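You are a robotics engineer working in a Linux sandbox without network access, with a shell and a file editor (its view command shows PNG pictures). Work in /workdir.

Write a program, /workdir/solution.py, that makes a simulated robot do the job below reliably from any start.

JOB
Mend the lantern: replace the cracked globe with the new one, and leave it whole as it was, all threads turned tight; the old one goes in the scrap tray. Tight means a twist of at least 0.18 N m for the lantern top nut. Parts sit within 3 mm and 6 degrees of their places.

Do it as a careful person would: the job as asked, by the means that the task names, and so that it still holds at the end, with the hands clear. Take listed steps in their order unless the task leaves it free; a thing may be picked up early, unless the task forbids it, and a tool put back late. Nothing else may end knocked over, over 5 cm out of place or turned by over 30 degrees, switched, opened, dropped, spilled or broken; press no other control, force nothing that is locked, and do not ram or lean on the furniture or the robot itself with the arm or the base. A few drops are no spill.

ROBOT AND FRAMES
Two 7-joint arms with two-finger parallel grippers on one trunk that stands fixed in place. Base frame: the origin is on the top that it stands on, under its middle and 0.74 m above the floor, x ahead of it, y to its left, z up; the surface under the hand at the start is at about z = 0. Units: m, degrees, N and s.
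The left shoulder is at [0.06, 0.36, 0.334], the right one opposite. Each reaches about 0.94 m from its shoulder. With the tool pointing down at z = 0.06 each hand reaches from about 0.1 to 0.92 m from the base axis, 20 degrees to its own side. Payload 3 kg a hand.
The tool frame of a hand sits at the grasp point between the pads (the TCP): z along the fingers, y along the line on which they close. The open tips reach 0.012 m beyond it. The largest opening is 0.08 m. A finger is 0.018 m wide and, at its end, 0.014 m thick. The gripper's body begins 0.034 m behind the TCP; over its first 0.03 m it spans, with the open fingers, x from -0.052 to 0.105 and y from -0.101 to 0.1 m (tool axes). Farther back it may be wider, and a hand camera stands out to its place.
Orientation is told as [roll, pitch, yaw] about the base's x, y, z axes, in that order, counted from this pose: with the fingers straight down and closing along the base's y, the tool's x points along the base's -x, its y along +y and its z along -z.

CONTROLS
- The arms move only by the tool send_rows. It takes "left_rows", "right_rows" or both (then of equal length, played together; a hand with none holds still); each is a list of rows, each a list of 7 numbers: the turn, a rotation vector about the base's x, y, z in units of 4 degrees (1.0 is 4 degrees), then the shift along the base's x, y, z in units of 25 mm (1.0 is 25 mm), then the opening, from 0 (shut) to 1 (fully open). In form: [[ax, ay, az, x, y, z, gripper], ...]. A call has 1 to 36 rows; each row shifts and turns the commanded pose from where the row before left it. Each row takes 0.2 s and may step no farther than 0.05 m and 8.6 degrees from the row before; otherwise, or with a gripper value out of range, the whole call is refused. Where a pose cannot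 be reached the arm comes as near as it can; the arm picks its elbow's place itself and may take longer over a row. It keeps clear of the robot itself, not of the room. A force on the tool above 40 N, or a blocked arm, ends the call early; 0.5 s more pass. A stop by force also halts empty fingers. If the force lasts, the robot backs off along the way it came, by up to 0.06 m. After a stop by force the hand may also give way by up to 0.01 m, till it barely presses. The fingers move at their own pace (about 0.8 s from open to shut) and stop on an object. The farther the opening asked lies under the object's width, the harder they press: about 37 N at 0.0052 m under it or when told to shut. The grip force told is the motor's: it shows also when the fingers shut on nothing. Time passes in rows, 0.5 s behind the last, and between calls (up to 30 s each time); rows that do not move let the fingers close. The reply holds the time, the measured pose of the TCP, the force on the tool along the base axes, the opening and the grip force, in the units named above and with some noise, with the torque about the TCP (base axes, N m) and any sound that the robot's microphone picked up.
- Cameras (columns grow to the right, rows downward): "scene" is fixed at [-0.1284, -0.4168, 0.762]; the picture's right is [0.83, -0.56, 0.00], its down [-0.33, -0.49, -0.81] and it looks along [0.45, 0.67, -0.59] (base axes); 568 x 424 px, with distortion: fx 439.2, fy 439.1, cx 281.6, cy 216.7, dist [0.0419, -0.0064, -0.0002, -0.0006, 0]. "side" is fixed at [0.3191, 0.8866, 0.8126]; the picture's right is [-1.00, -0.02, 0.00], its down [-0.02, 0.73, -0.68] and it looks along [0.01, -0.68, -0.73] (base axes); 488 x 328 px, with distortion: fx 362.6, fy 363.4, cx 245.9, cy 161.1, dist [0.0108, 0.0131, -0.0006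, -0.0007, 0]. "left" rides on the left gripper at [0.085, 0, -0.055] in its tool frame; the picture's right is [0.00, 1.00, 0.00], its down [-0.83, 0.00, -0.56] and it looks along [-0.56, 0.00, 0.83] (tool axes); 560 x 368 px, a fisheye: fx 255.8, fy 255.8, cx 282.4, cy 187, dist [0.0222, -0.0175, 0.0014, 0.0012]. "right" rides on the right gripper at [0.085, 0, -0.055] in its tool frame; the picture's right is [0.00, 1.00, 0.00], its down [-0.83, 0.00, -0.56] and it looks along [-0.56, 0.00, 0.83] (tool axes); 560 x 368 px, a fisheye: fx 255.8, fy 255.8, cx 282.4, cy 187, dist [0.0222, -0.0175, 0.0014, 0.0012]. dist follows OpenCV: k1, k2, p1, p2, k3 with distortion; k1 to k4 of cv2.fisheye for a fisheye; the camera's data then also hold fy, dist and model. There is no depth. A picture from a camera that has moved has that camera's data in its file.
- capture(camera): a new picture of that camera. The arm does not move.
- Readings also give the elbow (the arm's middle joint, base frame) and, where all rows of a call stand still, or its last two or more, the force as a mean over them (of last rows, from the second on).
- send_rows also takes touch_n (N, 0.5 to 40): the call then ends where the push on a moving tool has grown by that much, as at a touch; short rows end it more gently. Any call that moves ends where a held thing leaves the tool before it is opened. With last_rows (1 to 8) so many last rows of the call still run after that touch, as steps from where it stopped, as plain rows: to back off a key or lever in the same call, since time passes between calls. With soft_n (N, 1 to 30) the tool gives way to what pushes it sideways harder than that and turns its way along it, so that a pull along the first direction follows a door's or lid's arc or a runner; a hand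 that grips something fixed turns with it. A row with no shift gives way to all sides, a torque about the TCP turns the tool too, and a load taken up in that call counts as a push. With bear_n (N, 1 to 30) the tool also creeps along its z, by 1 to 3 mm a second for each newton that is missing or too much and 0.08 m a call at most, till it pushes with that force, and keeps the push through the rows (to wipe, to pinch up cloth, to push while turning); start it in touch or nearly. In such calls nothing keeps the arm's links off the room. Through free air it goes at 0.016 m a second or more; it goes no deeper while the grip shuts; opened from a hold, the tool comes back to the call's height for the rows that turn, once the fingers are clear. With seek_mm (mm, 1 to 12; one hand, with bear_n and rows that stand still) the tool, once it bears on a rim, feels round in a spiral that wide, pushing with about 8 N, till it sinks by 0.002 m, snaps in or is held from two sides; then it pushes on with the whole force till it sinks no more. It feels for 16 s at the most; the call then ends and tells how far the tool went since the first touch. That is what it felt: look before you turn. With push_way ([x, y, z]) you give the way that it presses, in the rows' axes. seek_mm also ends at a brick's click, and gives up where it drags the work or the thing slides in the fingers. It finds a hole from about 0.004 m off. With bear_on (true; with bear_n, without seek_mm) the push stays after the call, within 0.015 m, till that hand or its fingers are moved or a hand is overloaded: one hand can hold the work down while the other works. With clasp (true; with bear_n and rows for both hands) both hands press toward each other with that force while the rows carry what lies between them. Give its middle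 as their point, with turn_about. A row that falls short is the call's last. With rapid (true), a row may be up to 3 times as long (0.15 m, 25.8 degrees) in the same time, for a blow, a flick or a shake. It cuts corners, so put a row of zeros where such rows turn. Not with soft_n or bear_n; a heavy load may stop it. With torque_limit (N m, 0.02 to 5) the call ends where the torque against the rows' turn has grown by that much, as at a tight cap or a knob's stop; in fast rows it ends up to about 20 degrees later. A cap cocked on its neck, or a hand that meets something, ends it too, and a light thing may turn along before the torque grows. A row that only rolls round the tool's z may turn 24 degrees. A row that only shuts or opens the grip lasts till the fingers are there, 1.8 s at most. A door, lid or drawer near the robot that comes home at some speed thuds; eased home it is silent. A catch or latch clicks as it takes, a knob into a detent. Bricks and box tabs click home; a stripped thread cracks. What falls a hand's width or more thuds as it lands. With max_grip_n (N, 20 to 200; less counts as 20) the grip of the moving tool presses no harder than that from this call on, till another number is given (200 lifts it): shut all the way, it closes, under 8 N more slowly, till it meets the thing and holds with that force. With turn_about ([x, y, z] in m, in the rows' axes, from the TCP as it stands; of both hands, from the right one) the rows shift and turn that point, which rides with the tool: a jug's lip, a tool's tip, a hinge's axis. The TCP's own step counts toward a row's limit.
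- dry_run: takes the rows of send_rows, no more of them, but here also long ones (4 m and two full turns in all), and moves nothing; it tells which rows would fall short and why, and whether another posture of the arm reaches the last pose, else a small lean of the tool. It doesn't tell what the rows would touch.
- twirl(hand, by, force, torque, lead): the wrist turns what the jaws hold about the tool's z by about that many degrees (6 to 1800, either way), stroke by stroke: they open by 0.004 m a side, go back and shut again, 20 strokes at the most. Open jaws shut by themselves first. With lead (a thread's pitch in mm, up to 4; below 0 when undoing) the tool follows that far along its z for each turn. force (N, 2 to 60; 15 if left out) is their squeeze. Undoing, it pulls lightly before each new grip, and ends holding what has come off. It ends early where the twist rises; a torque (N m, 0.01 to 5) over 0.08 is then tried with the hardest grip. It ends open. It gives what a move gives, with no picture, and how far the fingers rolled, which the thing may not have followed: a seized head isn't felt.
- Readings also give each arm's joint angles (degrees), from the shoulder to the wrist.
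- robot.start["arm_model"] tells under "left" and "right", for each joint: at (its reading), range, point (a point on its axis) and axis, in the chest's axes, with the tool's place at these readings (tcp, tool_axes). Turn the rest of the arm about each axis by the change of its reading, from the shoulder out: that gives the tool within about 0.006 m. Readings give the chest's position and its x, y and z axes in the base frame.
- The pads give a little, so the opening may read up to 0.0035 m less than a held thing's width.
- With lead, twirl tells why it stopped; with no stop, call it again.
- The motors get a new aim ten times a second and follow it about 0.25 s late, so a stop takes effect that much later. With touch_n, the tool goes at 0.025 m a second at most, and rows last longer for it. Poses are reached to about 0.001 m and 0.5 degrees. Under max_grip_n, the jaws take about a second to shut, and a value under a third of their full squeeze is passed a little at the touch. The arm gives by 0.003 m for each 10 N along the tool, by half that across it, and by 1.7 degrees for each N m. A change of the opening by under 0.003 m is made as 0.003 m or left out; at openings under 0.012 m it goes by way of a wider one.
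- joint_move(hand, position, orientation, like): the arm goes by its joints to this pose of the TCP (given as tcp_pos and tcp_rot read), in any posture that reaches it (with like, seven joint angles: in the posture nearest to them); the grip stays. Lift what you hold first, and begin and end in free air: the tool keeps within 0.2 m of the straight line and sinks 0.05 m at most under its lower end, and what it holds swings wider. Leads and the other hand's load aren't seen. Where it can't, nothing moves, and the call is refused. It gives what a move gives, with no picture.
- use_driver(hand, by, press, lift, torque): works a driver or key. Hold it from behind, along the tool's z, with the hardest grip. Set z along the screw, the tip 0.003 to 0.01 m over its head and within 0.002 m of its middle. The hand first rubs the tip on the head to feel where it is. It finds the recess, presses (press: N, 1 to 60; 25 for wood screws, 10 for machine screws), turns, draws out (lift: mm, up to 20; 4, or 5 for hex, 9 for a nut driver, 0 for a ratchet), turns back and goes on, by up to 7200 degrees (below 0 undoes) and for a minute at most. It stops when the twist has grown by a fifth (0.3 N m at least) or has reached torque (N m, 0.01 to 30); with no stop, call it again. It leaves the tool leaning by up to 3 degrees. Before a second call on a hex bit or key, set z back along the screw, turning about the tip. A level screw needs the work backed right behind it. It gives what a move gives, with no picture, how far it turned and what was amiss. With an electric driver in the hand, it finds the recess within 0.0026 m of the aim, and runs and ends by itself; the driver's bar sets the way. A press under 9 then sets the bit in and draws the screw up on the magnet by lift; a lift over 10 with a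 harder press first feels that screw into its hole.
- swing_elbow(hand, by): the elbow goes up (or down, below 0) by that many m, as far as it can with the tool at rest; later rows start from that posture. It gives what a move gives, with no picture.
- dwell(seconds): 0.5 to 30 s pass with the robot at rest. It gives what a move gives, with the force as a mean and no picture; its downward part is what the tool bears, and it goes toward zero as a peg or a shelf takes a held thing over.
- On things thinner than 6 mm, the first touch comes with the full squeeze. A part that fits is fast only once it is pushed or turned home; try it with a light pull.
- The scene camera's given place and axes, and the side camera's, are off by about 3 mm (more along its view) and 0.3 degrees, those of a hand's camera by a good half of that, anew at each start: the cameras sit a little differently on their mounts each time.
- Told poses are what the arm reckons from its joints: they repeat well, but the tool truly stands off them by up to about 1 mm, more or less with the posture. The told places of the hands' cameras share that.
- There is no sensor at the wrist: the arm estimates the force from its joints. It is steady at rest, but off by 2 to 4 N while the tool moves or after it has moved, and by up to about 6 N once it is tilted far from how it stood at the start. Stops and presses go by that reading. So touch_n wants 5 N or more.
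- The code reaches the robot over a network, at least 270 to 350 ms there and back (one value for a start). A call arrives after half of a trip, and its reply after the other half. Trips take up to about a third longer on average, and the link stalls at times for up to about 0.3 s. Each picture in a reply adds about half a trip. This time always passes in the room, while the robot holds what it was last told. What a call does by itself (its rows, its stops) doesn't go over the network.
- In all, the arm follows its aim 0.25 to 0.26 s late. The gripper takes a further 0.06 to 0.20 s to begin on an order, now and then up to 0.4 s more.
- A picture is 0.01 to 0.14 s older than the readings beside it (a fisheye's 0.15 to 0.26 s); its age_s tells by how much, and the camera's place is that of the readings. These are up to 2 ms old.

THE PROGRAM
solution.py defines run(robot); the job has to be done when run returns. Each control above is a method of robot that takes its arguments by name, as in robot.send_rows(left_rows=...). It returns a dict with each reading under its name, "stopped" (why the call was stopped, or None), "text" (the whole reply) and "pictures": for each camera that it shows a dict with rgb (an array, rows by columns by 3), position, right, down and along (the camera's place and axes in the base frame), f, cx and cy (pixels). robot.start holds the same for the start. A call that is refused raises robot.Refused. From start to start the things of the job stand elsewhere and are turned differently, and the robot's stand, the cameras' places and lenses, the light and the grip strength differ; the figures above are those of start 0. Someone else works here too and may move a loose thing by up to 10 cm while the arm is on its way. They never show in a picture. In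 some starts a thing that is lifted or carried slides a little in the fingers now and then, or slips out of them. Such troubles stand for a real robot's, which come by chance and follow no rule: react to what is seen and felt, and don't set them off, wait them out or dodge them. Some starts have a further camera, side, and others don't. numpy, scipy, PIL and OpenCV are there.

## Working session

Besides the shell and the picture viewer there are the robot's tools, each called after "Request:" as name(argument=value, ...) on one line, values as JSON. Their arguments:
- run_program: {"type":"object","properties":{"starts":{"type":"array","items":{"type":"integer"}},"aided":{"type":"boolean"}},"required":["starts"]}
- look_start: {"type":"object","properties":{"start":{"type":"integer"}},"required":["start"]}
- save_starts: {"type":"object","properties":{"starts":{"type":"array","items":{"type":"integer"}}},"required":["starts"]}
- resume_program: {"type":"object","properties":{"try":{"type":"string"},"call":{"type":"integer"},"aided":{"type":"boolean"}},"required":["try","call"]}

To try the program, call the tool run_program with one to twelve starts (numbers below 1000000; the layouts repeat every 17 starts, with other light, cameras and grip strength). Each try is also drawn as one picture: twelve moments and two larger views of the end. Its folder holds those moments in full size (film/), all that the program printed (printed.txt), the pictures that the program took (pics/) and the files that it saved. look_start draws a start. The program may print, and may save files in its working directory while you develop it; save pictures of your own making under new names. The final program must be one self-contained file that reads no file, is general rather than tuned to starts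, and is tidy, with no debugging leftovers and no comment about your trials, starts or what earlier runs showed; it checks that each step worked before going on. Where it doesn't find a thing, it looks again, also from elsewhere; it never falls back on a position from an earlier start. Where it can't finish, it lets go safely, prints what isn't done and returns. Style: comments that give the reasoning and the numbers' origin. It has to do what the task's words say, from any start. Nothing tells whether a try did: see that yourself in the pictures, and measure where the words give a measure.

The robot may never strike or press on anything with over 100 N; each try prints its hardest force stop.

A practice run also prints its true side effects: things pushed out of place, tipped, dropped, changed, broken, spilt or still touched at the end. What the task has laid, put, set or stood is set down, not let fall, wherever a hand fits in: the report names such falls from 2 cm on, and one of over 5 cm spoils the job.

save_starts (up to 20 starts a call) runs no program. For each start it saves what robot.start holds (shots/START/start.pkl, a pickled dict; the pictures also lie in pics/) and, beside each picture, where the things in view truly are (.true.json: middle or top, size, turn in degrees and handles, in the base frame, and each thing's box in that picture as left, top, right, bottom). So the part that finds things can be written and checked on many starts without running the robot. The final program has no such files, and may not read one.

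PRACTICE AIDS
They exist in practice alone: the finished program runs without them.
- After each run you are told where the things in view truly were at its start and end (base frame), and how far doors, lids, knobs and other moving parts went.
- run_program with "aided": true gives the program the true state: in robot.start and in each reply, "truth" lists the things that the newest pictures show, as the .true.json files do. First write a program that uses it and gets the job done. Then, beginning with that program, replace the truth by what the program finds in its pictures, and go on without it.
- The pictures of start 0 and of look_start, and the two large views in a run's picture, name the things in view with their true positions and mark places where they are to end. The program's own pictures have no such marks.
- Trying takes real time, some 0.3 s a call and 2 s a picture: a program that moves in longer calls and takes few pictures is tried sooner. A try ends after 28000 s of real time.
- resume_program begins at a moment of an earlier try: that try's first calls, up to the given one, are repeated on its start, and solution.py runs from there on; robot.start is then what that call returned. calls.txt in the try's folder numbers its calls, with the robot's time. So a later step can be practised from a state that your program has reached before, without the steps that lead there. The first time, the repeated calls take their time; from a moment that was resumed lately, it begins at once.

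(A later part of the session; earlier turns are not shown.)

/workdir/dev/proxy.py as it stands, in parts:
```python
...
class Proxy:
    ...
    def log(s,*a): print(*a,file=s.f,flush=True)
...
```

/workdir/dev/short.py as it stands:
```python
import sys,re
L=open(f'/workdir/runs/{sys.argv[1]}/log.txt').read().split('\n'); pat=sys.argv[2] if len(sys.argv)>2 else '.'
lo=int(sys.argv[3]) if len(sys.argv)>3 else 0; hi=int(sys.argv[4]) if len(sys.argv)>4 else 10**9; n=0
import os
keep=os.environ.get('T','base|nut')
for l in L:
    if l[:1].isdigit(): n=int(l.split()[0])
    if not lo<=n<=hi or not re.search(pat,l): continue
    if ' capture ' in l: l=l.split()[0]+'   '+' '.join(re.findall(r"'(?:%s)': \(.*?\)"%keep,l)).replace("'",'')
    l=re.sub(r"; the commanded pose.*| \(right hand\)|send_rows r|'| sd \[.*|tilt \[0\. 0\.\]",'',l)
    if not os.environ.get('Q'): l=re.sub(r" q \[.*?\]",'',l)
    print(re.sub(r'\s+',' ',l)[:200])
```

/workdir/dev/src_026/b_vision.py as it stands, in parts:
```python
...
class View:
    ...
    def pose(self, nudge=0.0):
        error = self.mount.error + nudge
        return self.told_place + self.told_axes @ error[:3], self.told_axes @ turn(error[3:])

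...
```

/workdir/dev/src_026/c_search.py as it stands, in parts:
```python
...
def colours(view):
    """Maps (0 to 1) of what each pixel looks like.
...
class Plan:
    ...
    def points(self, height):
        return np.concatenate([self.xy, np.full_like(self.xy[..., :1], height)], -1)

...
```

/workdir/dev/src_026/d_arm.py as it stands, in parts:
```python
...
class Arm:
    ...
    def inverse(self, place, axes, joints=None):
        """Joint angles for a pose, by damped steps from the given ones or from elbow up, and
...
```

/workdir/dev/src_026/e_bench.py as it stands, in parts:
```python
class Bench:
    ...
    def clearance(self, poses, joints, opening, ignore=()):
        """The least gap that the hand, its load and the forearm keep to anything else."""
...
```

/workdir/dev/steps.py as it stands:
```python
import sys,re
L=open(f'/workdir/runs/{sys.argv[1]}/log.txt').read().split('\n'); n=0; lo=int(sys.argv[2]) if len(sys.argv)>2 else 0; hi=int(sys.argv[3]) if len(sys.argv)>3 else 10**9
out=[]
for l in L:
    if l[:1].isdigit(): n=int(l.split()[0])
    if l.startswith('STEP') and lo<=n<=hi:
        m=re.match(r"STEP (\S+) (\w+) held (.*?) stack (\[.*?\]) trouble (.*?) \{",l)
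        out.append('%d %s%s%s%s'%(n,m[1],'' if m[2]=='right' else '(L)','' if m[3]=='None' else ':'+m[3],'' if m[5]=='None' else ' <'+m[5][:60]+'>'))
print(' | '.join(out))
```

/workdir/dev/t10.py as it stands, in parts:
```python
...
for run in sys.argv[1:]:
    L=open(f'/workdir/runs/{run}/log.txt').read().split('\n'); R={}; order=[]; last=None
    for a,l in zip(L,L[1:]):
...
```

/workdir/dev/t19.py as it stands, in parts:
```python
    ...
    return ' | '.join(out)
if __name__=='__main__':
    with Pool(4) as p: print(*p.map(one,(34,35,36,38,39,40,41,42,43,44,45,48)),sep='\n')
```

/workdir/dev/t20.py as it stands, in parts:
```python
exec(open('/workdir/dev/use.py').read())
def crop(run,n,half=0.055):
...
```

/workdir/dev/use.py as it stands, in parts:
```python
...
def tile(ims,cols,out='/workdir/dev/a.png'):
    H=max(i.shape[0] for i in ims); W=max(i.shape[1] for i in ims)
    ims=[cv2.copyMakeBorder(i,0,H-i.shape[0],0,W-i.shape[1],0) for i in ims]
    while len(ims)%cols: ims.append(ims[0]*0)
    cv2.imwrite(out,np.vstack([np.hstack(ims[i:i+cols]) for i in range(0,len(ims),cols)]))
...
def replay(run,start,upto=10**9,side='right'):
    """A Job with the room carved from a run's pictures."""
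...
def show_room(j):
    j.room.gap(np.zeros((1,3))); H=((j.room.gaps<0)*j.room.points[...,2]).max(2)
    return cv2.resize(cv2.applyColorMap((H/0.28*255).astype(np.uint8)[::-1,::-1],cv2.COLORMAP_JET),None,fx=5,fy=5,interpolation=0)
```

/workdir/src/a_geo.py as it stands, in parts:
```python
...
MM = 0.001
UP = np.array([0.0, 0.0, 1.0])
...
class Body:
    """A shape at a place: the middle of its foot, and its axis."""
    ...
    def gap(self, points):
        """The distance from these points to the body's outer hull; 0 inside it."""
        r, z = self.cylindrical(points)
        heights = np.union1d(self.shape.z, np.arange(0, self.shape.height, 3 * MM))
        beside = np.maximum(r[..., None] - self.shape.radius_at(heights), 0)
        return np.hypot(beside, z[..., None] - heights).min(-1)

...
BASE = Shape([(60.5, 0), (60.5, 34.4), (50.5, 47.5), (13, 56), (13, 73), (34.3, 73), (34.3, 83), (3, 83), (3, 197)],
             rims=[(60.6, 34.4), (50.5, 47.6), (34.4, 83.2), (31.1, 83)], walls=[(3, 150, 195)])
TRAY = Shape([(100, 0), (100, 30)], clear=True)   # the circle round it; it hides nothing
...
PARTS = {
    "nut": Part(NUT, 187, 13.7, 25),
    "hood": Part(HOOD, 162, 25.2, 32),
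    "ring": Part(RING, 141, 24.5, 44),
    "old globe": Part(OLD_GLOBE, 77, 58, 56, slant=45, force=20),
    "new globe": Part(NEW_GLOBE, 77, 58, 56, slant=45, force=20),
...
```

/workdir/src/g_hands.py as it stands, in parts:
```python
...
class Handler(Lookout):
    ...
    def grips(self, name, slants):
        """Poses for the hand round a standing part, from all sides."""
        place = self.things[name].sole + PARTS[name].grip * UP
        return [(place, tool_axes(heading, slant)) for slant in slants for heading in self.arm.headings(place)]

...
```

```bash
cd /workdir; Q=1 T='new' python3 dev/short.py 028_start59 . 424 497 | grep -v "fit " | cut -c1-200 | head -90
```

```text
424 t663.7 3 [0.3286, 0.221, 0.0874] [-0.1, 0.0, 50.4] F [0.3, 1.1, -1.0] Mz 0.12 w 0.0552 16.9 q [-81, -43, 143, 105, 35, 44, -7] 
425 new: (328, 220, 64, -98, 0)
426 t665.2 1 [0.3283, 0.2209, 0.0873] [-0.3, 0.1, 50.5] F [-0.3, 0.2, -1.0] Mz 0.07 w 0.0552 17.6 q [-81, -43, 143, 105, 35, 45, -7] 
427 t669.5 18 {touch_n: 6} [0.3287, 0.2212, 0.0585] [-0.2, 0.1, 50.5] F [0.6, 1.1, -0.6] Mz 0.02 w 0.0552 17.6 q [-81, -47, 143, 104, 39, 43, -9] stopped in row 17: the force on the tool changed by as
LOWER new globe 1.1 in_hand [-0.07 1.45 57.42]
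428 t670.8 1 [0.3288, 0.2211, 0.0585] [-0.2, 0.1, 50.5] F [0.8, 1.1, -0.3] Mz 0.03 w 0.08 0.2 q [-81, -47, 143, 104, 39, 43, -9] 
429 t672.8 6 [0.3293, 0.2209, 0.1078] [-0.2, 0.1, 50.5] F [0.6, 0.5, -1.0] Mz -0.04 w 0.08 0.1 q [-78, -42, 139, 105, 36, 47, -8] 
430 new: (328, 221, 35, -98, 0)
STEP pick right held None stack [] trouble None {base: [287.6, 81.8, 0.5], tray: [320.0, -207.5, 0.0], nut: [447.9, -17.5, 0.3], hood: [548.3, -98.0, 0.6], ring: [368.2, -38.6, 1.0], old globe: [320.6
431 dry right hand would fall short: row 13 (row 13: the arm would meet the other arm; short by 0.0 m and 5.0 degrees; another posture of the arm reaches the last pose)
432 dry right hand would fall short: row 13 (row 13: the arm would meet the other arm; short by 0.0 m and 5.0 degrees; another posture of the arm reaches the last pose)
433 dry every row is in reach
434 t676.3 4 [0.3288, 0.2202, 0.2339] [-0.2, 0.0, 50.5] F [1.9, 0.2, -1.1] Mz -0.14 w 0.08 0.1 q [-72, -31, 131, 103, 27, 59, -2] 
435 t677.9 swing_elbow r 0 {by: 0.2} [0.3295, 0.221, 0.2332] [-0.2, 0.0, 50.5] F [0.8, 1.4, -0.1] Mz 0.02 w 0.08 0.1 q [-91, -24, 153, 104, 13, 55, 7] right hand out of reach, approached as far as the
436 dry every row is in reach
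437 t682.8 18 [0.3011, 0.1644, 0.2337] [0.1, 45.3, 100.0] F [-0.8, -1.1, -0.3] Mz 0.24 w 0.08 0.0 q [-77, -45, 138, 80, 1, 101, -40] 
438 t684.3 swing_elbow r 0 {by: 0.2} [0.3011, 0.1643, 0.234] [-0.1, 45.3, 100.0] F [0.6, 0.6, -1.2] Mz 0.04 w 0.08 0.1 q [-89, -39, 155, 80, -8, 102, -33] right hand out of reach, approached as far as
439 dry right hand would fall short: row 1, 2 (row 1: the arm would meet the other arm; short by 0.009 m and 1.0 degrees; another posture of the arm reaches the last pose)
440 dry right hand would fall short: row 2, 3 (row 2: the arm would meet the other arm; short by 0.011 m and 2.0 degrees; another posture of the arm reaches the last pose)
441 dry every row is in reach
442 dry every row is in reach
443 t687.3 3 [0.3729, 0.1982, 0.2333] [0.1, 44.8, 110.2] F [-0.1, 0.8, -0.5] Mz 0.17 w 0.08 0.1 q [-86, -52, 141, 67, -4, 99, -51] 
444 t688.6 swing_elbow r 0 {by: 0.2} [0.3724, 0.1983, 0.2335] [0.0, 44.8, 110.1] F [1.5, -0.2, -0.9] Mz -0.01 w 0.08 0.2 q [-90, -50, 147, 67, -8, 99, -48] right hand out of reach, approached as far a
445 dry right hand would fall short: row 2, 3, 4 (row 2: the arm would meet the other arm; short by 0.02 m and 0.0 degrees; another posture of the arm reaches the last pose)
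446 dry right hand would fall short: row 3 (row 3: the arm would meet the other arm; short by 0.015 m and 4.0 degrees; another posture of the arm reaches the last pose)
447 dry every row is in reach
448 t690.9 swing_elbow r 0 {by: 0.2} [0.3729, 0.1985, 0.2338] [-0.1, 44.8, 110.0] F [-0.1, 0.1, -1.6] Mz 0.13 w 0.08 0.1 q [-96, -48, 158, 67, -15, 100, -45] right hand out of reach, approached as far
449 dry every row is in reach
450 t692.5 2 [0.3723, 0.1985, 0.2338] [0.1, 45.0, 125.6] F [-0.4, 0.1, -0.7] Mz 0.04 w 0.08 0.0 q [-87, -42, 151, 81, -19, 87, -54] 
451 t693.9 swing_elbow r 0 {by: 0.2} [0.3725, 0.1994, 0.2334] [0.0, 45.0, 125.4] F [0.7, 0.2, -0.4] Mz 0.01 w 0.08 0.1 q [-95, -40, 161, 80, -25, 88, -51] right hand out of reach, approached as far as
452 dry right hand would fall short: row 3, 4 (row 3: the arm would meet the other arm; short by 0.011 m and 0.0 degrees; another posture of the arm reaches the last pose)
453 dry every row is in reach
454 t696.0 3 [0.372, 0.1994, 0.306] [0.0, 44.8, 125.5] F [0.3, 0.4, -0.6] Mz -0.26 w 0.08 0.0 q [-86, -38, 149, 76, -20, 93, -58] 
455 dry every row is in reach
456 t698.8 8 [0.3277, 0.2217, 0.305] [0.0, 0.2, 110.3] F [1.7, 0.7, -0.1] Mz 0.03 w 0.08 0.1 q [-79, -22, 139, 99, 15, 65, -55] 
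457 t700.4 swing_elbow r 0 {by: 0.2} [0.3276, 0.2217, 0.3052] [0.0, 0.3, 110.3] F [1.6, -0.4, 0.7] Mz 0.07 w 0.08 0.1 q [-95, -18, 158, 99, 7, 64, -50] right hand out of reach, approached as far as th
458 dry every row is in reach
459 t701.8 1 [0.3276, 0.2216, 0.3049] [0.1, -0.2, 110.3] F [0.7, 1.2, 0.8] Mz 0.14 w 0.08 0.1 q [-96, -18, 158, 100, 8, 64, -50] 
460 new: (328, 221, 35, -98, 0)
461 dry every row is in reach
462 dry every row is in reach
463 t706.7 14 [0.3279, 0.2217, 0.3047] [-0.1, -0.2, -139.4] F [0.9, 1.0, 0.1] Mz 0.01 w 0.08 0.1 q [-80, -22, 140, 99, 16, 65, -165] 
464 t708.2 swing_elbow r 0 {by: 0.2} [0.3282, 0.2218, 0.3046] [-0.1, -0.2, -139.6] F [1.8, 3.3, 0.9] Mz 0.05 w 0.08 0.0 q [-94, -19, 156, 99, 8, 64, -160] right hand out of reach, approached as far as
465 dry every row is in reach
466 t709.6 1 [0.328, 0.2219, 0.3054] [-0.1, -0.2, -139.6] F [2.4, 2.5, 2.0] Mz 0.0 w 0.08 0.0 q [-94, -19, 156, 99, 8, 64, -160] 
467 new: (328, 221, 35, -98, 0)
468 dry every row is in reach
469 dry every row is in reach
470 t715.3 18 [0.3279, 0.2216, 0.3054] [0.3, -0.2, 78.5] F [0.7, 1.2, 0.2] Mz -0.01 w 0.08 0.0 q [-66, -29, 122, 99, 26, 68, -30] 
471 t717.0 swing_elbow r 0 {by: 0.2} [0.3284, 0.2217, 0.3054] [0.1, 0.0, 78.7] F [-0.1, 1.4, 1.0] Mz -0.06 w 0.08 0.2 q [-85, -20, 146, 99, 12, 64, -21] right hand out of reach, approached as far as t
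472 dry every row is in reach
473 t720.1 10 [0.3272, 0.2215, 0.3044] [0.1, 0.0, 0.4] F [0.1, 0.8, -0.1] Mz 0.11 w 0.08 0.1 q [-68, -27, 125, 99, 24, 67, 50] 
474 t722.0 swing_elbow r 0 {by: 0.2} [0.3276, 0.2216, 0.3047] [0.1, 0.0, 0.3] F [0.0, 1.1, 0.6] Mz -0.03 w 0.08 0.0 q [-98, -18, 162, 100, 6, 63, 61] right hand out of reach, approached as far as the 
475 new: (328, 221, 35, -98, 0)
476 dry every row is in reach
477 dry every row is in reach
478 t725.5 5 [0.3279, 0.2214, 0.3051] [-0.1, 15.2, 20.4] F [0.5, 1.6, 1.2] Mz 0.15 w 0.08 0.0 q [-93, -28, 149, 86, 23, 83, 31] 
479 dry every row is in reach
480 t727.9 6 [0.329, 0.2217, 0.1089] [-0.1, 14.9, 20.2] F [-0.2, 0.3, 0.1] Mz 0.1 w 0.08 0.1 q [-87, -45, 143, 94, 39, 66, 20] 
481 new: (328, 221, 35, -98, 0)
482 t729.5 1 [0.3287, 0.2212, 0.1084] [-0.1, 14.9, 20.2] F [-0.1, 0.8, -0.8] Mz 0.11 w 0.08 0.2 q [-85, -46, 141, 94, 41, 67, 19] 
483 t732.3 10 {touch_n: 8} [0.3282, 0.2218, 0.0587] [-0.1, 14.9, 20.2] F [3.0, 1.1, 0.4] Mz 0.06 w 0.08 0.0 q [-87, -51, 143, 93, 44, 64, 18] 
484 t734.7 1 {max_grip_n: 20} [0.3282, 0.2218, 0.0588] [-0.1, 14.9, 20.2] F [2.9, 1.3, 0.6] Mz 0.07 w 0.0557 17.2 q [-87, -51, 143, 93, 44, 64, 18] 
485 new: (328, 222, 35, -98, 0)
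486 t737.2 6 [0.328, 0.2214, 0.0888] [-0.1, 14.9, 20.2] F [0.6, 1.9, -0.5] Mz -0.08 w 0.0557 17.2 q [-85, -48, 141, 93, 43, 66, 18] 
STEP put_aside right held new globe stack [] trouble None {base: [287.6, 81.8, 0.5], tray: [320.0, -207.5, 0.0], nut: [447.9, -17.5, 0.3], hood: [548.3, -98.0, 0.6], ring: [368.2, -38.6, 1.0], old glo
487 dry every row is in reach
488 t739.1 swing_elbow r 0 {by: 0.2} [0.3279, 0.2213, 0.0885] [-0.1, 14.9, 20.2] F [1.5, 0.5, -1.4] Mz -0.07 w 0.0557 17.2 q [-94, -44, 152, 94, 34, 62, 23] right hand out of reach, approached as far 
489 t740.4 swing_elbow r 0 {by: 0.2} [0.3278, 0.2214, 0.0884] [-0.1, 14.9, 20.2] F [0.8, 1.8, 0.2] Mz -0.03 w 0.0557 16.9 q [-99, -42, 158, 95, 29, 60, 26] right hand out of reach, approached as far a
490 dry every row is in reach
491 t741.7 1 [0.3279, 0.2214, 0.0885] [-0.1, 14.9, 20.2] F [0.8, 2.1, 0.3] Mz -0.02 w 0.0557 17.4 q [-99, -42, 158, 95, 29, 60, 26] 
492 new: (328, 221, 65, -98, 0)
493 t743.2 1 [0.3279, 0.2208, 0.0873] [-0.1, 14.9, 20.2] F [-0.5, 0.9, -1.5] Mz 0.03 w 0.0557 16.8 q [-97, -43, 157, 95, 30, 60, 25] 
494 t747.6 18 {touch_n: 6} [0.3283, 0.2213, 0.0584] [-0.1, 14.9, 20.2] F [1.9, 0.6, 0.1] Mz 0.14 w 0.0557 16.9 q [-87, -51, 143, 93, 44, 63, 18] stopped in row 18: the force on the tool changed by as 
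LOWER new globe 0.4 in_hand [-15.16 1.07 55.94]
495 t748.9 1 [0.3283, 0.2213, 0.0583] [-0.1, 14.9, 20.2] F [1.6, 0.8, -0.3] Mz 0.13 w 0.0797 0.0 q [-87, -51, 143, 93, 44, 63, 18] 
496 t750.8 5 [0.3281, 0.2212, 0.1082] [-0.1, 14.9, 20.3] F [0.5, 0.6, -0.1] Mz -0.11 w 0.0797 0.0 q [-84, -46, 140, 94, 41, 67, 19] 
497 new: (328, 221, 35, -98, 0)
STEP pick right held None stack [] trouble None {base: [287.6, 81.8, 0.5], tray: [320.0, -207.5, 0.0], nut: [447.9, -17.5, 0.3], hood: [548.3, -98.0, 0.6], ring: [368.2, -38.6, 1.0], old globe: [320.6
```

```bash
cd /workdir; Q=1 T='hood' python3 dev/short.py 028_start61 . 530 570 | grep -v "fit " | cut -c1-200 | head -60; grep STEP runs/028_start61/log.txt | sed -n 25p | cut -c1-600;  grep STEP runs/028_start59/log.txt | sed -n 20p | cut -c1-600
```

```text
530 t826.5 send_rows l 1 [0.4296, 0.0426, 0.0255] [0.0, 14.8, -100.6] F [0.2, -1.6, 1.1] Mz 0.02 w 0.0551 0.0 q [36, 28, 6, 131, -30, 32, -32] 
531 t828.5 send_rows l 5 [0.4297, 0.0422, 0.0754] [0.1, 14.8, -100.6] F [-0.9, -2.3, 0.8] Mz -0.05 w 0.0551 0.1 q [34, 21, 8, 133, -26, 37, -36] 
532 hood: (429, 43, 13, 150, 0)
STEP pick left held None stack [new globe, ring] trouble None {base: [310.7, 142.7, 0.0], tray: [271.3, -63.7, 0.0], nut: [508.2, -36.0, 0.1], old globe: [272.3, -63.5, 4.6], new globe: [310.7, 142.7,
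533 dry every row is in reach
534 t832.0 send_rows l 7 [0.4292, 0.0422, 0.3059] [0.1, 14.8, -100.6] F [0.2, 0.0, 2.1] Mz 0.03 w 0.058 0.1 q [32, -4, 13, 126, -12, 67, -50] 
535 dry every row is in reach
536 t834.1 send_rows l 4 [0.4305, 0.0437, 0.3046] [0.1, 0.1, -85.5] F [-0.5, -0.5, 0.1] Mz -0.06 w 0.058 0.0 q [31, -9, 10, 133, 2, 56, -46] 
537 hood: (429, 43, 13, 150, 0)
538 dry every row is in reach
539 dry every row is in reach
540 t839.3 send_rows l 14 [0.4296, 0.0432, 0.3052] [0.2, 0.1, 24.4] F [-0.8, -0.1, 1.4] Mz -0.08 w 0.058 0.1 q [22, -9, 18, 132, 3, 56, 62] 
541 hood: (429, 43, 13, 150, 0)
542 dry every row is in reach
543 dry every row is in reach
544 t845.1 send_rows l 18 [0.4297, 0.0432, 0.3047] [0.0, 0.3, -117.2] F [-1.9, -1.0, 0.9] Mz 0.05 w 0.058 0.0 q [32, -9, 9, 133, 1, 56, -78] 
545 dry every row is in reach
546 t848.5 send_rows l 10 [0.4298, 0.0433, 0.3051] [0.0, 0.4, 164.2] F [0.0, -0.3, -0.4] Mz -0.03 w 0.058 0.0 q [37, -9, 4, 133, 0, 56, -156] 
547 hood: (429, 43, 13, 150, 0)
548 dry every row is in reach
549 dry every row is in reach
550 t853.8 send_rows l 14 [0.4304, 0.0428, 0.3052] [0.2, 15.0, -100.6] F [-1.0, -1.7, 2.2] Mz 0.03 w 0.058 0.0 q [30, -4, 15, 126, -13, 66, -50] 
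551 dry every row is in reach
552 t856.4 send_rows l 7 [0.4303, 0.0426, 0.0759] [0.0, 15.2, -100.7] F [-1.1, -1.7, 2.3] Mz 0.03 w 0.058 0.0 q [34, 21, 9, 132, -27, 38, -36] 
553 hood: (429, 43, 13, 150, 0)
554 t858.1 send_rows l 1 [0.4298, 0.0431, 0.0757] [0.0, 15.2, -100.8] F [-1.0, -2.8, 1.3] Mz 0.03 w 0.058 0.0 q [33, 21, 9, 133, -27, 38, -36] 
555 t861.0 send_rows l 10 {touch_n: 8} [0.4295, 0.0432, 0.0255] [0.0, 15.2, -100.7] F [-0.2, -2.6, 0.1] Mz -0.04 w 0.058 0.1 q [35, 28, 7, 131, -31, 33, -32] 
556 t862.5 send_rows l 1 {max_grip_n: 200} [0.4294, 0.0432, 0.0257] [0.0, 15.2, -100.8] F [-0.1, -2.5, 0.2] Mz -0.04 w 0.0302 38.4 q [35, 28, 7, 131, -31, 33, -32] 
557 hood: (429, 43, 13, 150, 0)
558 t865.1 send_rows l 5 [0.4294, 0.0435, 0.0557] [0.0, 15.2, -100.8] F [0.1, -2.2, -0.5] Mz -0.02 w 0.0302 38.1 q [34, 24, 8, 132, -29, 36, -34] 
STEP put_aside left held hood stack [new globe, ring] trouble None {base: [310.7, 142.7, 0.0], tray: [271.3, -63.7, 0.0], nut: [508.2, -36.0, 0.1], old globe: [272.3, -63.5, 4.6], new globe: [310.7, 1
559 dry every row is in reach
560 dry every row is in reach
561 t867.2 send_rows l 1 [0.4296, 0.0437, 0.0556] [0.0, 15.2, -100.7] F [0.1, -2.3, -0.4] Mz -0.02 w 0.0302 38.3 q [34, 24, 8, 132, -29, 36, -34] 
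562 dry every row is in reach
563 hood: (429, 43, 42, 150, 0)
564 t869.3 send_rows l 1 [0.4296, 0.0437, 0.0556] [0.0, 15.2, -100.7] F [0.0, -2.2, -0.5] Mz -0.02 w 0.0302 37.7 q [34, 24, 8, 132, -29, 36, -34] 
565 t873.6 send_rows l 18 {touch_n: 6} [0.43, 0.0427, 0.0257] [0.0, 15.1, -100.7] F [-0.6, -2.2, 1.2] Mz 0.02 w 0.0302 37.8 q [35, 28, 7, 130, -31, 33, -32] stopped in row 17 (left hand): the force on
LOWER hood 0.5 in_hand [-7.15 0.84 24.12]
566 t875.1 send_rows l 1 [0.4299, 0.0427, 0.0257] [0.0, 15.2, -100.7] F [-0.7, -2.2, 0.9] Mz 0.02 w 0.0551 0.0 q [35, 28, 7, 130, -31, 33, -32] 
567 t876.9 send_rows l 5 [0.4297, 0.0436, 0.0756] [0.0, 15.1, -100.7] F [-0.8, -1.1, 0.8] Mz -0.07 w 0.0551 0.0 q [33, 21, 10, 133, -27, 38, -35] 
568 hood: (430, 42, 13, 150, 0)
STEP pick left held None stack [new globe, ring] trouble None {base: [310.7, 142.7, 0.0], tray: [271.3, -63.7, 0.0], nut: [508.2, -36.0, 0.1], old globe: [272.3, -63.5, 4.6], new globe: [310.7, 142.7,
569 dry every row is in reach
570 t880.3 send_rows l 7 [0.4297, 0.0437, 0.3052] [0.0, 15.1, -100.2] F [0.2, -0.2, 1.6] Mz 0.01 w 0.058 0.2 q [30, -4, 14, 126, -12, 67, -50] 
STEP put_aside left held hood stack ['new globe', 'ring'] trouble None {'base': [310.7, 142.7, 0.0], 'tray': [271.3, -63.7, 0.0], 'nut': [508.2, -36.0, 0.1], 'old globe': [272.3, -63.5, 4.6], 'new globe': [310.7, 142.7, 77.0], 'ring': [310.7, 142.7, 141.0]}
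STEP pick right held None stack [] trouble None {'base': [287.6, 81.8, 0.5], 'tray': [320.0, -207.5, 0.0], 'nut': [447.9, -17.5, 0.3], 'hood': [548.3, -98.0, 0.6], 'ring': [368.2, -38.6, 1.0], 'old globe': [320.6, -207.9, 4.5], 'new globe': [327.6, 221.4, 0.7]}
```

```bash
cd /workdir; cat > dev/t21.py <<'E'
exec(open('/workdir/dev/use.py').read())
import re,ast
def state(run,start,upto):
    j=replay(run,start,upto); n=0
    for l in open(f'/workdir/runs/{run}/log.txt'):
        if l[:1].isdigit(): n=int(l.split()[0])
        if n>upto: break
        if l.startswith('STEP'): last=l
    m=re.match(r"STEP (\S+) (\w+) held (.*?) stack (\[.*?\]) trouble (.*?) (\{.*)",last)
    if m[2]!=j.arm.side: j.arm,j.other=j.other,j.arm
    j.stack=ast.literal_eval(m[4]); j.things={n:Body({'base':BASE,'tray':TRAY}.get(n) or PARTS[n].shape,np.array(f)*MM) for n,f in ast.literal_eval(m[6]).items()}
    j.arm.aim=j.arm.pose
    return j
def why(j,pose,rise,opening,ignore):
    joints=[None]; mg=99
    poses=[(pose[0]+s*rise*UP,pose[1]) for s in (0,0.4,1)]
    for p,a in poses:
        q,r=j.arm.inverse(p,a,joints[-1]); joints.append(q); mg=min(mg,r)
    return '%d/%d'%(mg,1e3*j.clearance(poses,joints[1:],opening,ignore))
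if __name__=='__main__':
    j=state('028_start61',61,547); print(np.degrees(j.arm.limits).T, np.degrees(j.other.limits).T)
    for sl in (0,15): print(sl,[why(j,p,0.05,0.058,['hood']) for p in j.grips('hood',[sl])])
    a=show_room(j)
    j=state('028_start52',52,519)
    for sl in (-25,-15,0,15,30,45,50): print(sl,[why(j,p,0.05,0.07,['ring']) for p in j.grips('ring',[sl])])
    b=show_room(j)
    j=state('028_start56',56,480); c=show_room(j)
    tile([a,b,c],3)
E
python3 dev/t21.py
```

```text
[[-164.  -99. -164.    6. -164.  -33. -209.]
 [ 164.   99.  164.  174.  164.  179.  119.]] [[-164.  -99. -164.    6. -164.  -33. -209.]
 [ 164.   99.  164.  174.  164.  179.  119.]]
0 ['29/-6', '34/-6', '34/-6', '34/-6', '34/-6', '34/-6', '34/-6', '34/-6', '34/-6', '34/-6', '34/-6', '34/-6', '34/-6', '34/-6', '34/-6', '34/-6', '34/-6', '34/-6', '28/-6']
15 ['24/-64', '25/-57', '28/-43', '30/-30', '32/-18', '34/-5', '36/7', '38/18', '40/29', '42/25', '44/23', '45/22', '45/14', '45/16', '44/16', '42/7', '40/6', '38/13', '36/7']
-25 ['4/-21', '16/-1', '28/-3', '43/-3', '40/-2', '35/-1', '33/-16', '35/-33', '40/-44', '49/-45', '49/-45', '48/-45', '46/-45', '43/-51', '40/-65', '36/-65', '33/-65', '30/-65', '29/-63']
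-15 ['13/-30', '27/-11', '42/-13', '51/-13', '51/-11', '49/-8', '48/-24', '49/-36', '51/-45', '51/-45', '50/-45', '49/-45', '47/-45', '46/-42', '44/-46', '43/-55', '41/-58', '40/-61', '29/-51']
0 ['28/-39', '43/-28', '48/-27', '48/-27', '48/-25', '48/-22', '48/-37', '48/-45', '48/-45', '48/-45', '48/-45', '48/-45', '48/-39', '48/-36', '48/-36', '48/-36', '48/-36', '44/-36', '29/-37']
15 ['43/-49', '46/-49', '44/-46', '43/-55', '41/-58', '40/-61', '40/-51', '40/-45', '41/-45', '43/-45', '44/-45', '46/-41', '47/-32', '49/-36', '50/-36', '51/-36', '51/-36', '49/-36', '29/-32']
30 ['45/-49', '41/-59', '37/-65', '32/-65', '25/-65', '-1/-65', '-1/-65', '-1/-50', '25/-45', '32/-45', '37/-45', '41/-38', '45/-19', '47/-25', '49/-33', '46/-36', '34/-36', '27/-29', '25/-20']
45 ['40/-65', '34/-65', '23/-65', '-1/-65', '-1/-65', '-1/-65', '-1/-65', '-1/-65', '-1/-60', '-1/-54', '23/-45', '34/-30', '40/-8', '44/-11', '45/-14', '39/-15', '19/-16', '8/-10', '3/-15']
50 ['38/-60', '31/-65', '-1/-67', '-1/-65', '-1/-65', '-1/-65', '-1/-65', '-1/-65', '-1/-60', '-1/-48', '-1/-45', '31/-28', '38/-5', '42/-8', '43/-14', '36/-19', '15/-27', '2/-14', '-1/-20']
```

View /workdir/dev/a.png

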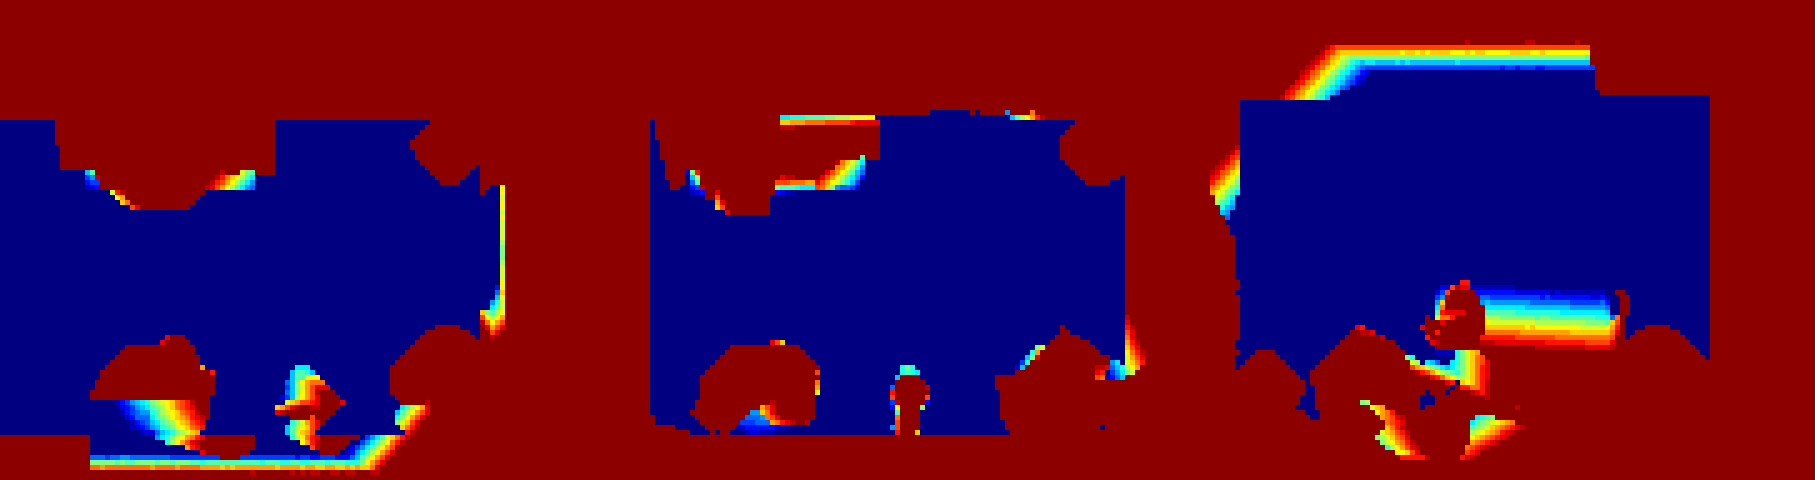

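```bash
cd /workdir; cat > dev/t22.py <<'E'
exec(open('/workdir/dev/t21.py').read().split("if __name__")[0])
j=state('028_start52',52,519); R=j.room; R.gap(np.zeros((1,3)))
iy=int(round((0.19-R.corner[1])/R.CELL))
for dy in (-4,0,6):
  print('y',R.points[0,iy+dy,0,1])
  for k in range(23,-1,-2): print('%3d'%(R.points[0,0,k,2]*1e3),''.join('#' if R.gaps[i,iy+dy,k]<0 else 'o' if R.solid[i,iy+dy,k] else '.' for i in range(44,76)))
print('x from',R.points[44,0,0,0],'step',R.CELL)
ims=[]
for f in sorted(glob.glob('/workdir/runs/028_start52/v*.pkl')):
    n=int(f[-8:-4])
    if 499<n<520:
        v=ldv(f); ims+= [v.rgb[:,:,::-1].astype(np.uint8),cv2.cvtColor((colours(v)['table']*255).astype(np.uint8),cv2.COLOR_GRAY2BGR)]
tile(ims,2)
E
python3 dev/t22.py
```

```text
y 0.13750000000000007
289 ................................
264 .....................######...##
239 ......................######..##
214 ......................######..##
189 ....................########..##
164 ...................##########..#
139 ..................######.####..#
114 .................########.ooo..#
 89 ...............##########..oo..#
 64 ...............#########.....o..
 39 ..............############......
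 14 ..............###############...
y 0.1875
289 ................................
264 ..................#########...##
239 ..................#########...##
214 .................###########..##
189 ................############..##
164 ...............#############...#
139 ..............###############..#
114 ..............###############..#
 89 ..............###############..#
 64 ..............#############..o..
 39 ..............#############.....
 14 ..............###############...
y 0.26249999999999996
289 ................................
264 ................###########..###
239 ................###########...##
214 ...............############...##
189 ...............#############..##
164 ...............#############...#
139 ...............#############...#
114 ...............##############..#
 89 ..............###############..#
 64 ..............###############...
 39 ..............################..
 14 ..............################..
x from 0.35000000000000003 step 0.0125
```

View /workdir/dev/a.png

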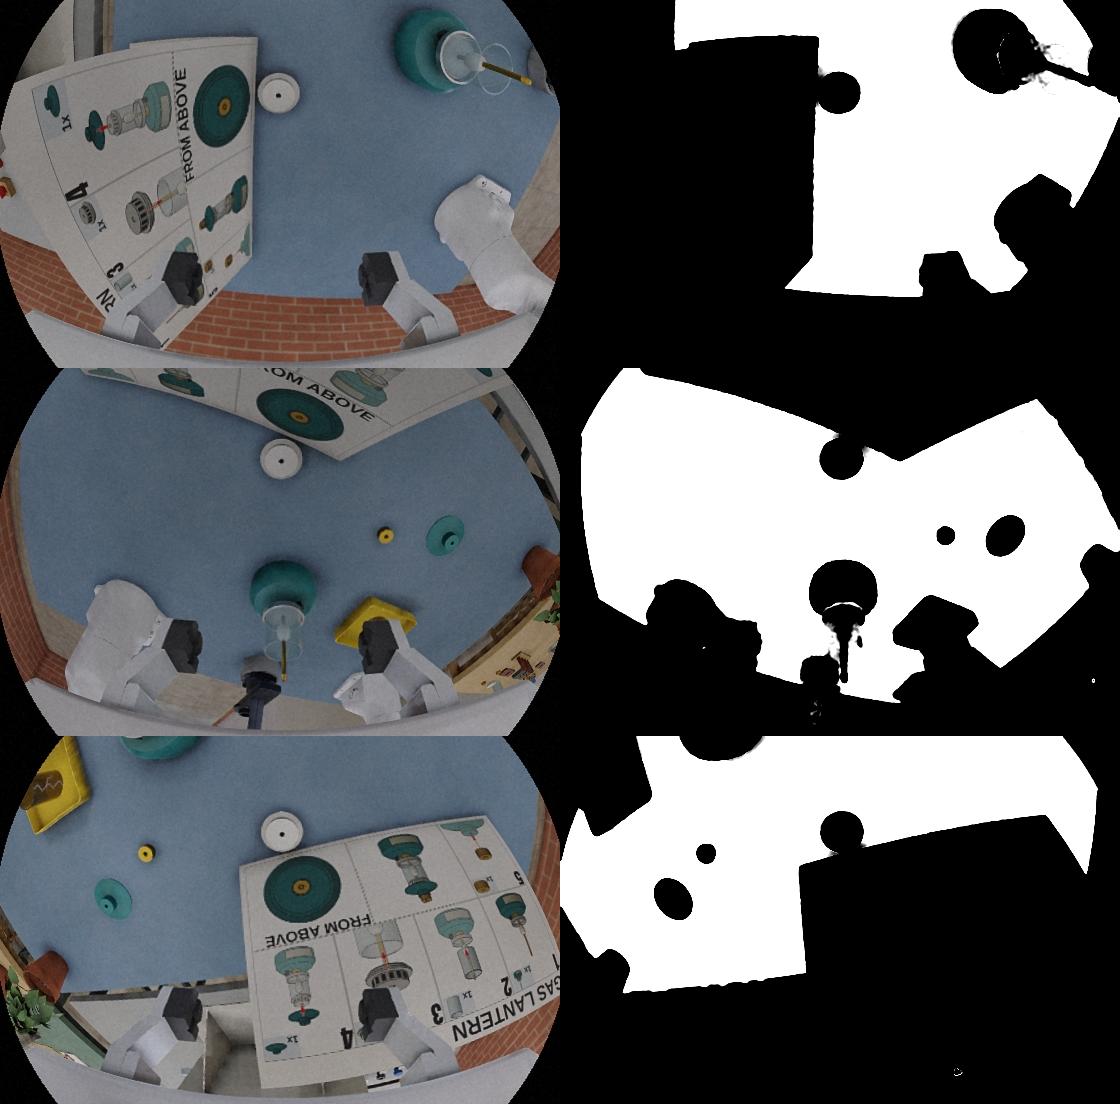

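```bash
cd /workdir; for s in 46 58 60 62; do python3 dev/steps.py 028_start$s | tr '|' '\n' | grep -B1 -A2 "<" | tr '\n' '|'; echo; done; for s in 55 60 56; do echo == $s; grep "^NUT" runs/028_start$s/log.txt | sed 's/yaw nut//; s/hood//; s/true//; s/base//; s/NUT //' | tr '\n' ';' | cut -c1-2600; echo; done
```

```text
 396 put_aside:new globe | 409 back_off <Unfinished('the new globe is not where it was')> | 412 search | 430 pick | 451 back_off <Unfinished('the new globe is not where it was')> | 454 search | 476 pick | 507 back_off <Unfinished('the new globe slipped out of the fingers')> | 510 search | 575 pick | 595 back_off <Unfinished('the new globe is not where it was')> | 598 search | 613 pick |
 332 pick | 339 back_off <Unfinished('the new globe is not where it was')> | 342 search | 360 pick |--| 421 seat:hood | 423 back_off <Unfinished('the hood slipped out of the fingers')> | 426 search | 441 pick |
 469 pick | 475 back_off <Unfinished('the hood is not where it was')> | 478 search | 493 pick |
 397 pick | 403 back_off <Unfinished('the ring is not where it was')> | 406 search | 421 pick |
== 55
0.24  -0.5  -62  -62  -62 [0.275, 0.11];0.80  0.5  22  -50  -51 [0.277, 0.115];1.37  0.5  -98  -49  -51 [0.278, 0.115];2.05  1.5  147  -49  -50 [0.279, 0.116];2.61  2.5  31  -47  -49 [0.28, 0.117];3.39  2.5  -86  -44  -45 [0.283, 0.118];3.86  3.5  156  -43  -45 [0.284, 0.118];4.41  4.5  38  -42  -44 [0.285, 0.119];5.23  4.5  -77  -41  -43 [0.286, 0.12];5.89  5.5  167  -41  -42 [0.287, 0.121];5.96  5.5  49  -39  -41 [0.288, 0.121];5.73  5.5  -69  -39  -40 [0.289, 0.121];5.82  5.5  -20  -24  -40 [0.289, 0.122];5.08  5.5  70  -24  -40 [0.289, 0.122];4.23  4.5  157  -24  -41 [0.289, 0.123];3.96  3.5  -112  -25  -42 [0.288, 0.124];2.36  2.5  -25  -27  -43 [0.286, 0.125];1.77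  2.5  65  -29  -46 [0.285, 0.127];1.74  1.5  158  -36  -54 [0.284, 0.133];0.82  0.5  -106  -38  -55 [0.284, 0.136];0.08  0.5  -15  -40  -57 [0.283, 0.139];0.06  -0.5  -63  -46  -63 [0.28, 0.141];-0.03  -0.5  -69  -51  -68 [0.277, 0.142];

== 60
0.31  -0.5  -138  -138  -138 [0.273, 0.08];0.21  -0.5  -128  -129  -130 [0.274, 0.082];0.63  -0.5  115  112  112 [0.276, 0.084];1.23  0.5  23  118  117 [0.278, 0.086];1.51  1.5  -82  118  118 [0.279, 0.087];2.41  2.5  -176  118  118 [0.279, 0.087];3.25  2.5  97  119  118 [0.28, 0.087];3.45  3.5  -9  119  119 [0.28, 0.088];4.37  4.5  -104  119  119 [0.281, 0.088];5.48  5.5  170  120  120 [0.282, 0.088];6.31  5.5  77  121  120 [0.282, 0.089];6.15  5.5  77  121  120 [0.282, 0.089];6.18  5.5  -101  121  121 [0.283, 0.089];6.98  5.5  -102  124  121 [0.283, 0.089];5.76  5.5  -12  119  120 [0.283, 0.09];4.91  4.5  80  119  119 [0.283, 0.091];4.49  3.5  170  118  119 [0.283, 0.091];2.91  2.5  -99  117  118 [0.283, 0.092];3.03  2.5  -9  116  117 [0.283, 0.093];1.77  1.5  82  116  116 [0.282, 0.094];1.00  0.5  177  114  115 [0.282, 0.096];0.19  -0.5  -92  113  114 [0.283, 0.099];0.40  -0.5  -131  110  111 [0.282, 0.099];0.21  -0.5  -131  110  111 [0.282, 0.099];

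== 56
0.23  -0.5  25  25  25 [0.548, 0.17];0.94  0.5  112  26  26 [0.547, 0.17];1.17  0.5  -15  26  26 [0.547, 0.17];1.77  1.5  -124  26  26 [0.547, 0.17];2.33  2.5  128  26  26 [0.547, 0.17];3.05  2.5  19  27  26 [0.547, 0.169];4.04  3.5  -88  27  26 [0.546, 0.169];4.66  4.5  164  27  26 [0.546, 0.169];5.29  5.5  55  27  26 [0.546, 0.169];5.76  5.5  -58  27  27 [0.546, 0.169];6.19  5.5  -174  27  27 [0.546, 0.169];6.17  5.5  66  27  27 [0.546, 0.169];6.61  5.5  68  35  27 [0.546, 0.168];5.88  5.5  159  35  27 [0.546, 0.168];5.02  4.5  -102  35  27 [0.546, 0.169];4.33  3.5  -21  34  27 [0.546, 0.169];3.36  2.5  74  34  27 [0.546, 0.169];2.64  2.5  159  34  27 [0.547, 0.169];1.76  1.5  -105  34  27 [0.547, 0.169];1.30  0.5  -18  34  26 [0.547, 0.169];0.18  0.5  91  33  26 [0.547, 0.17];0.12  -0.5  57  31  24 [0.546, 0.169];0.16  -0.5  51  29  22 [0.546, 0.169];
```

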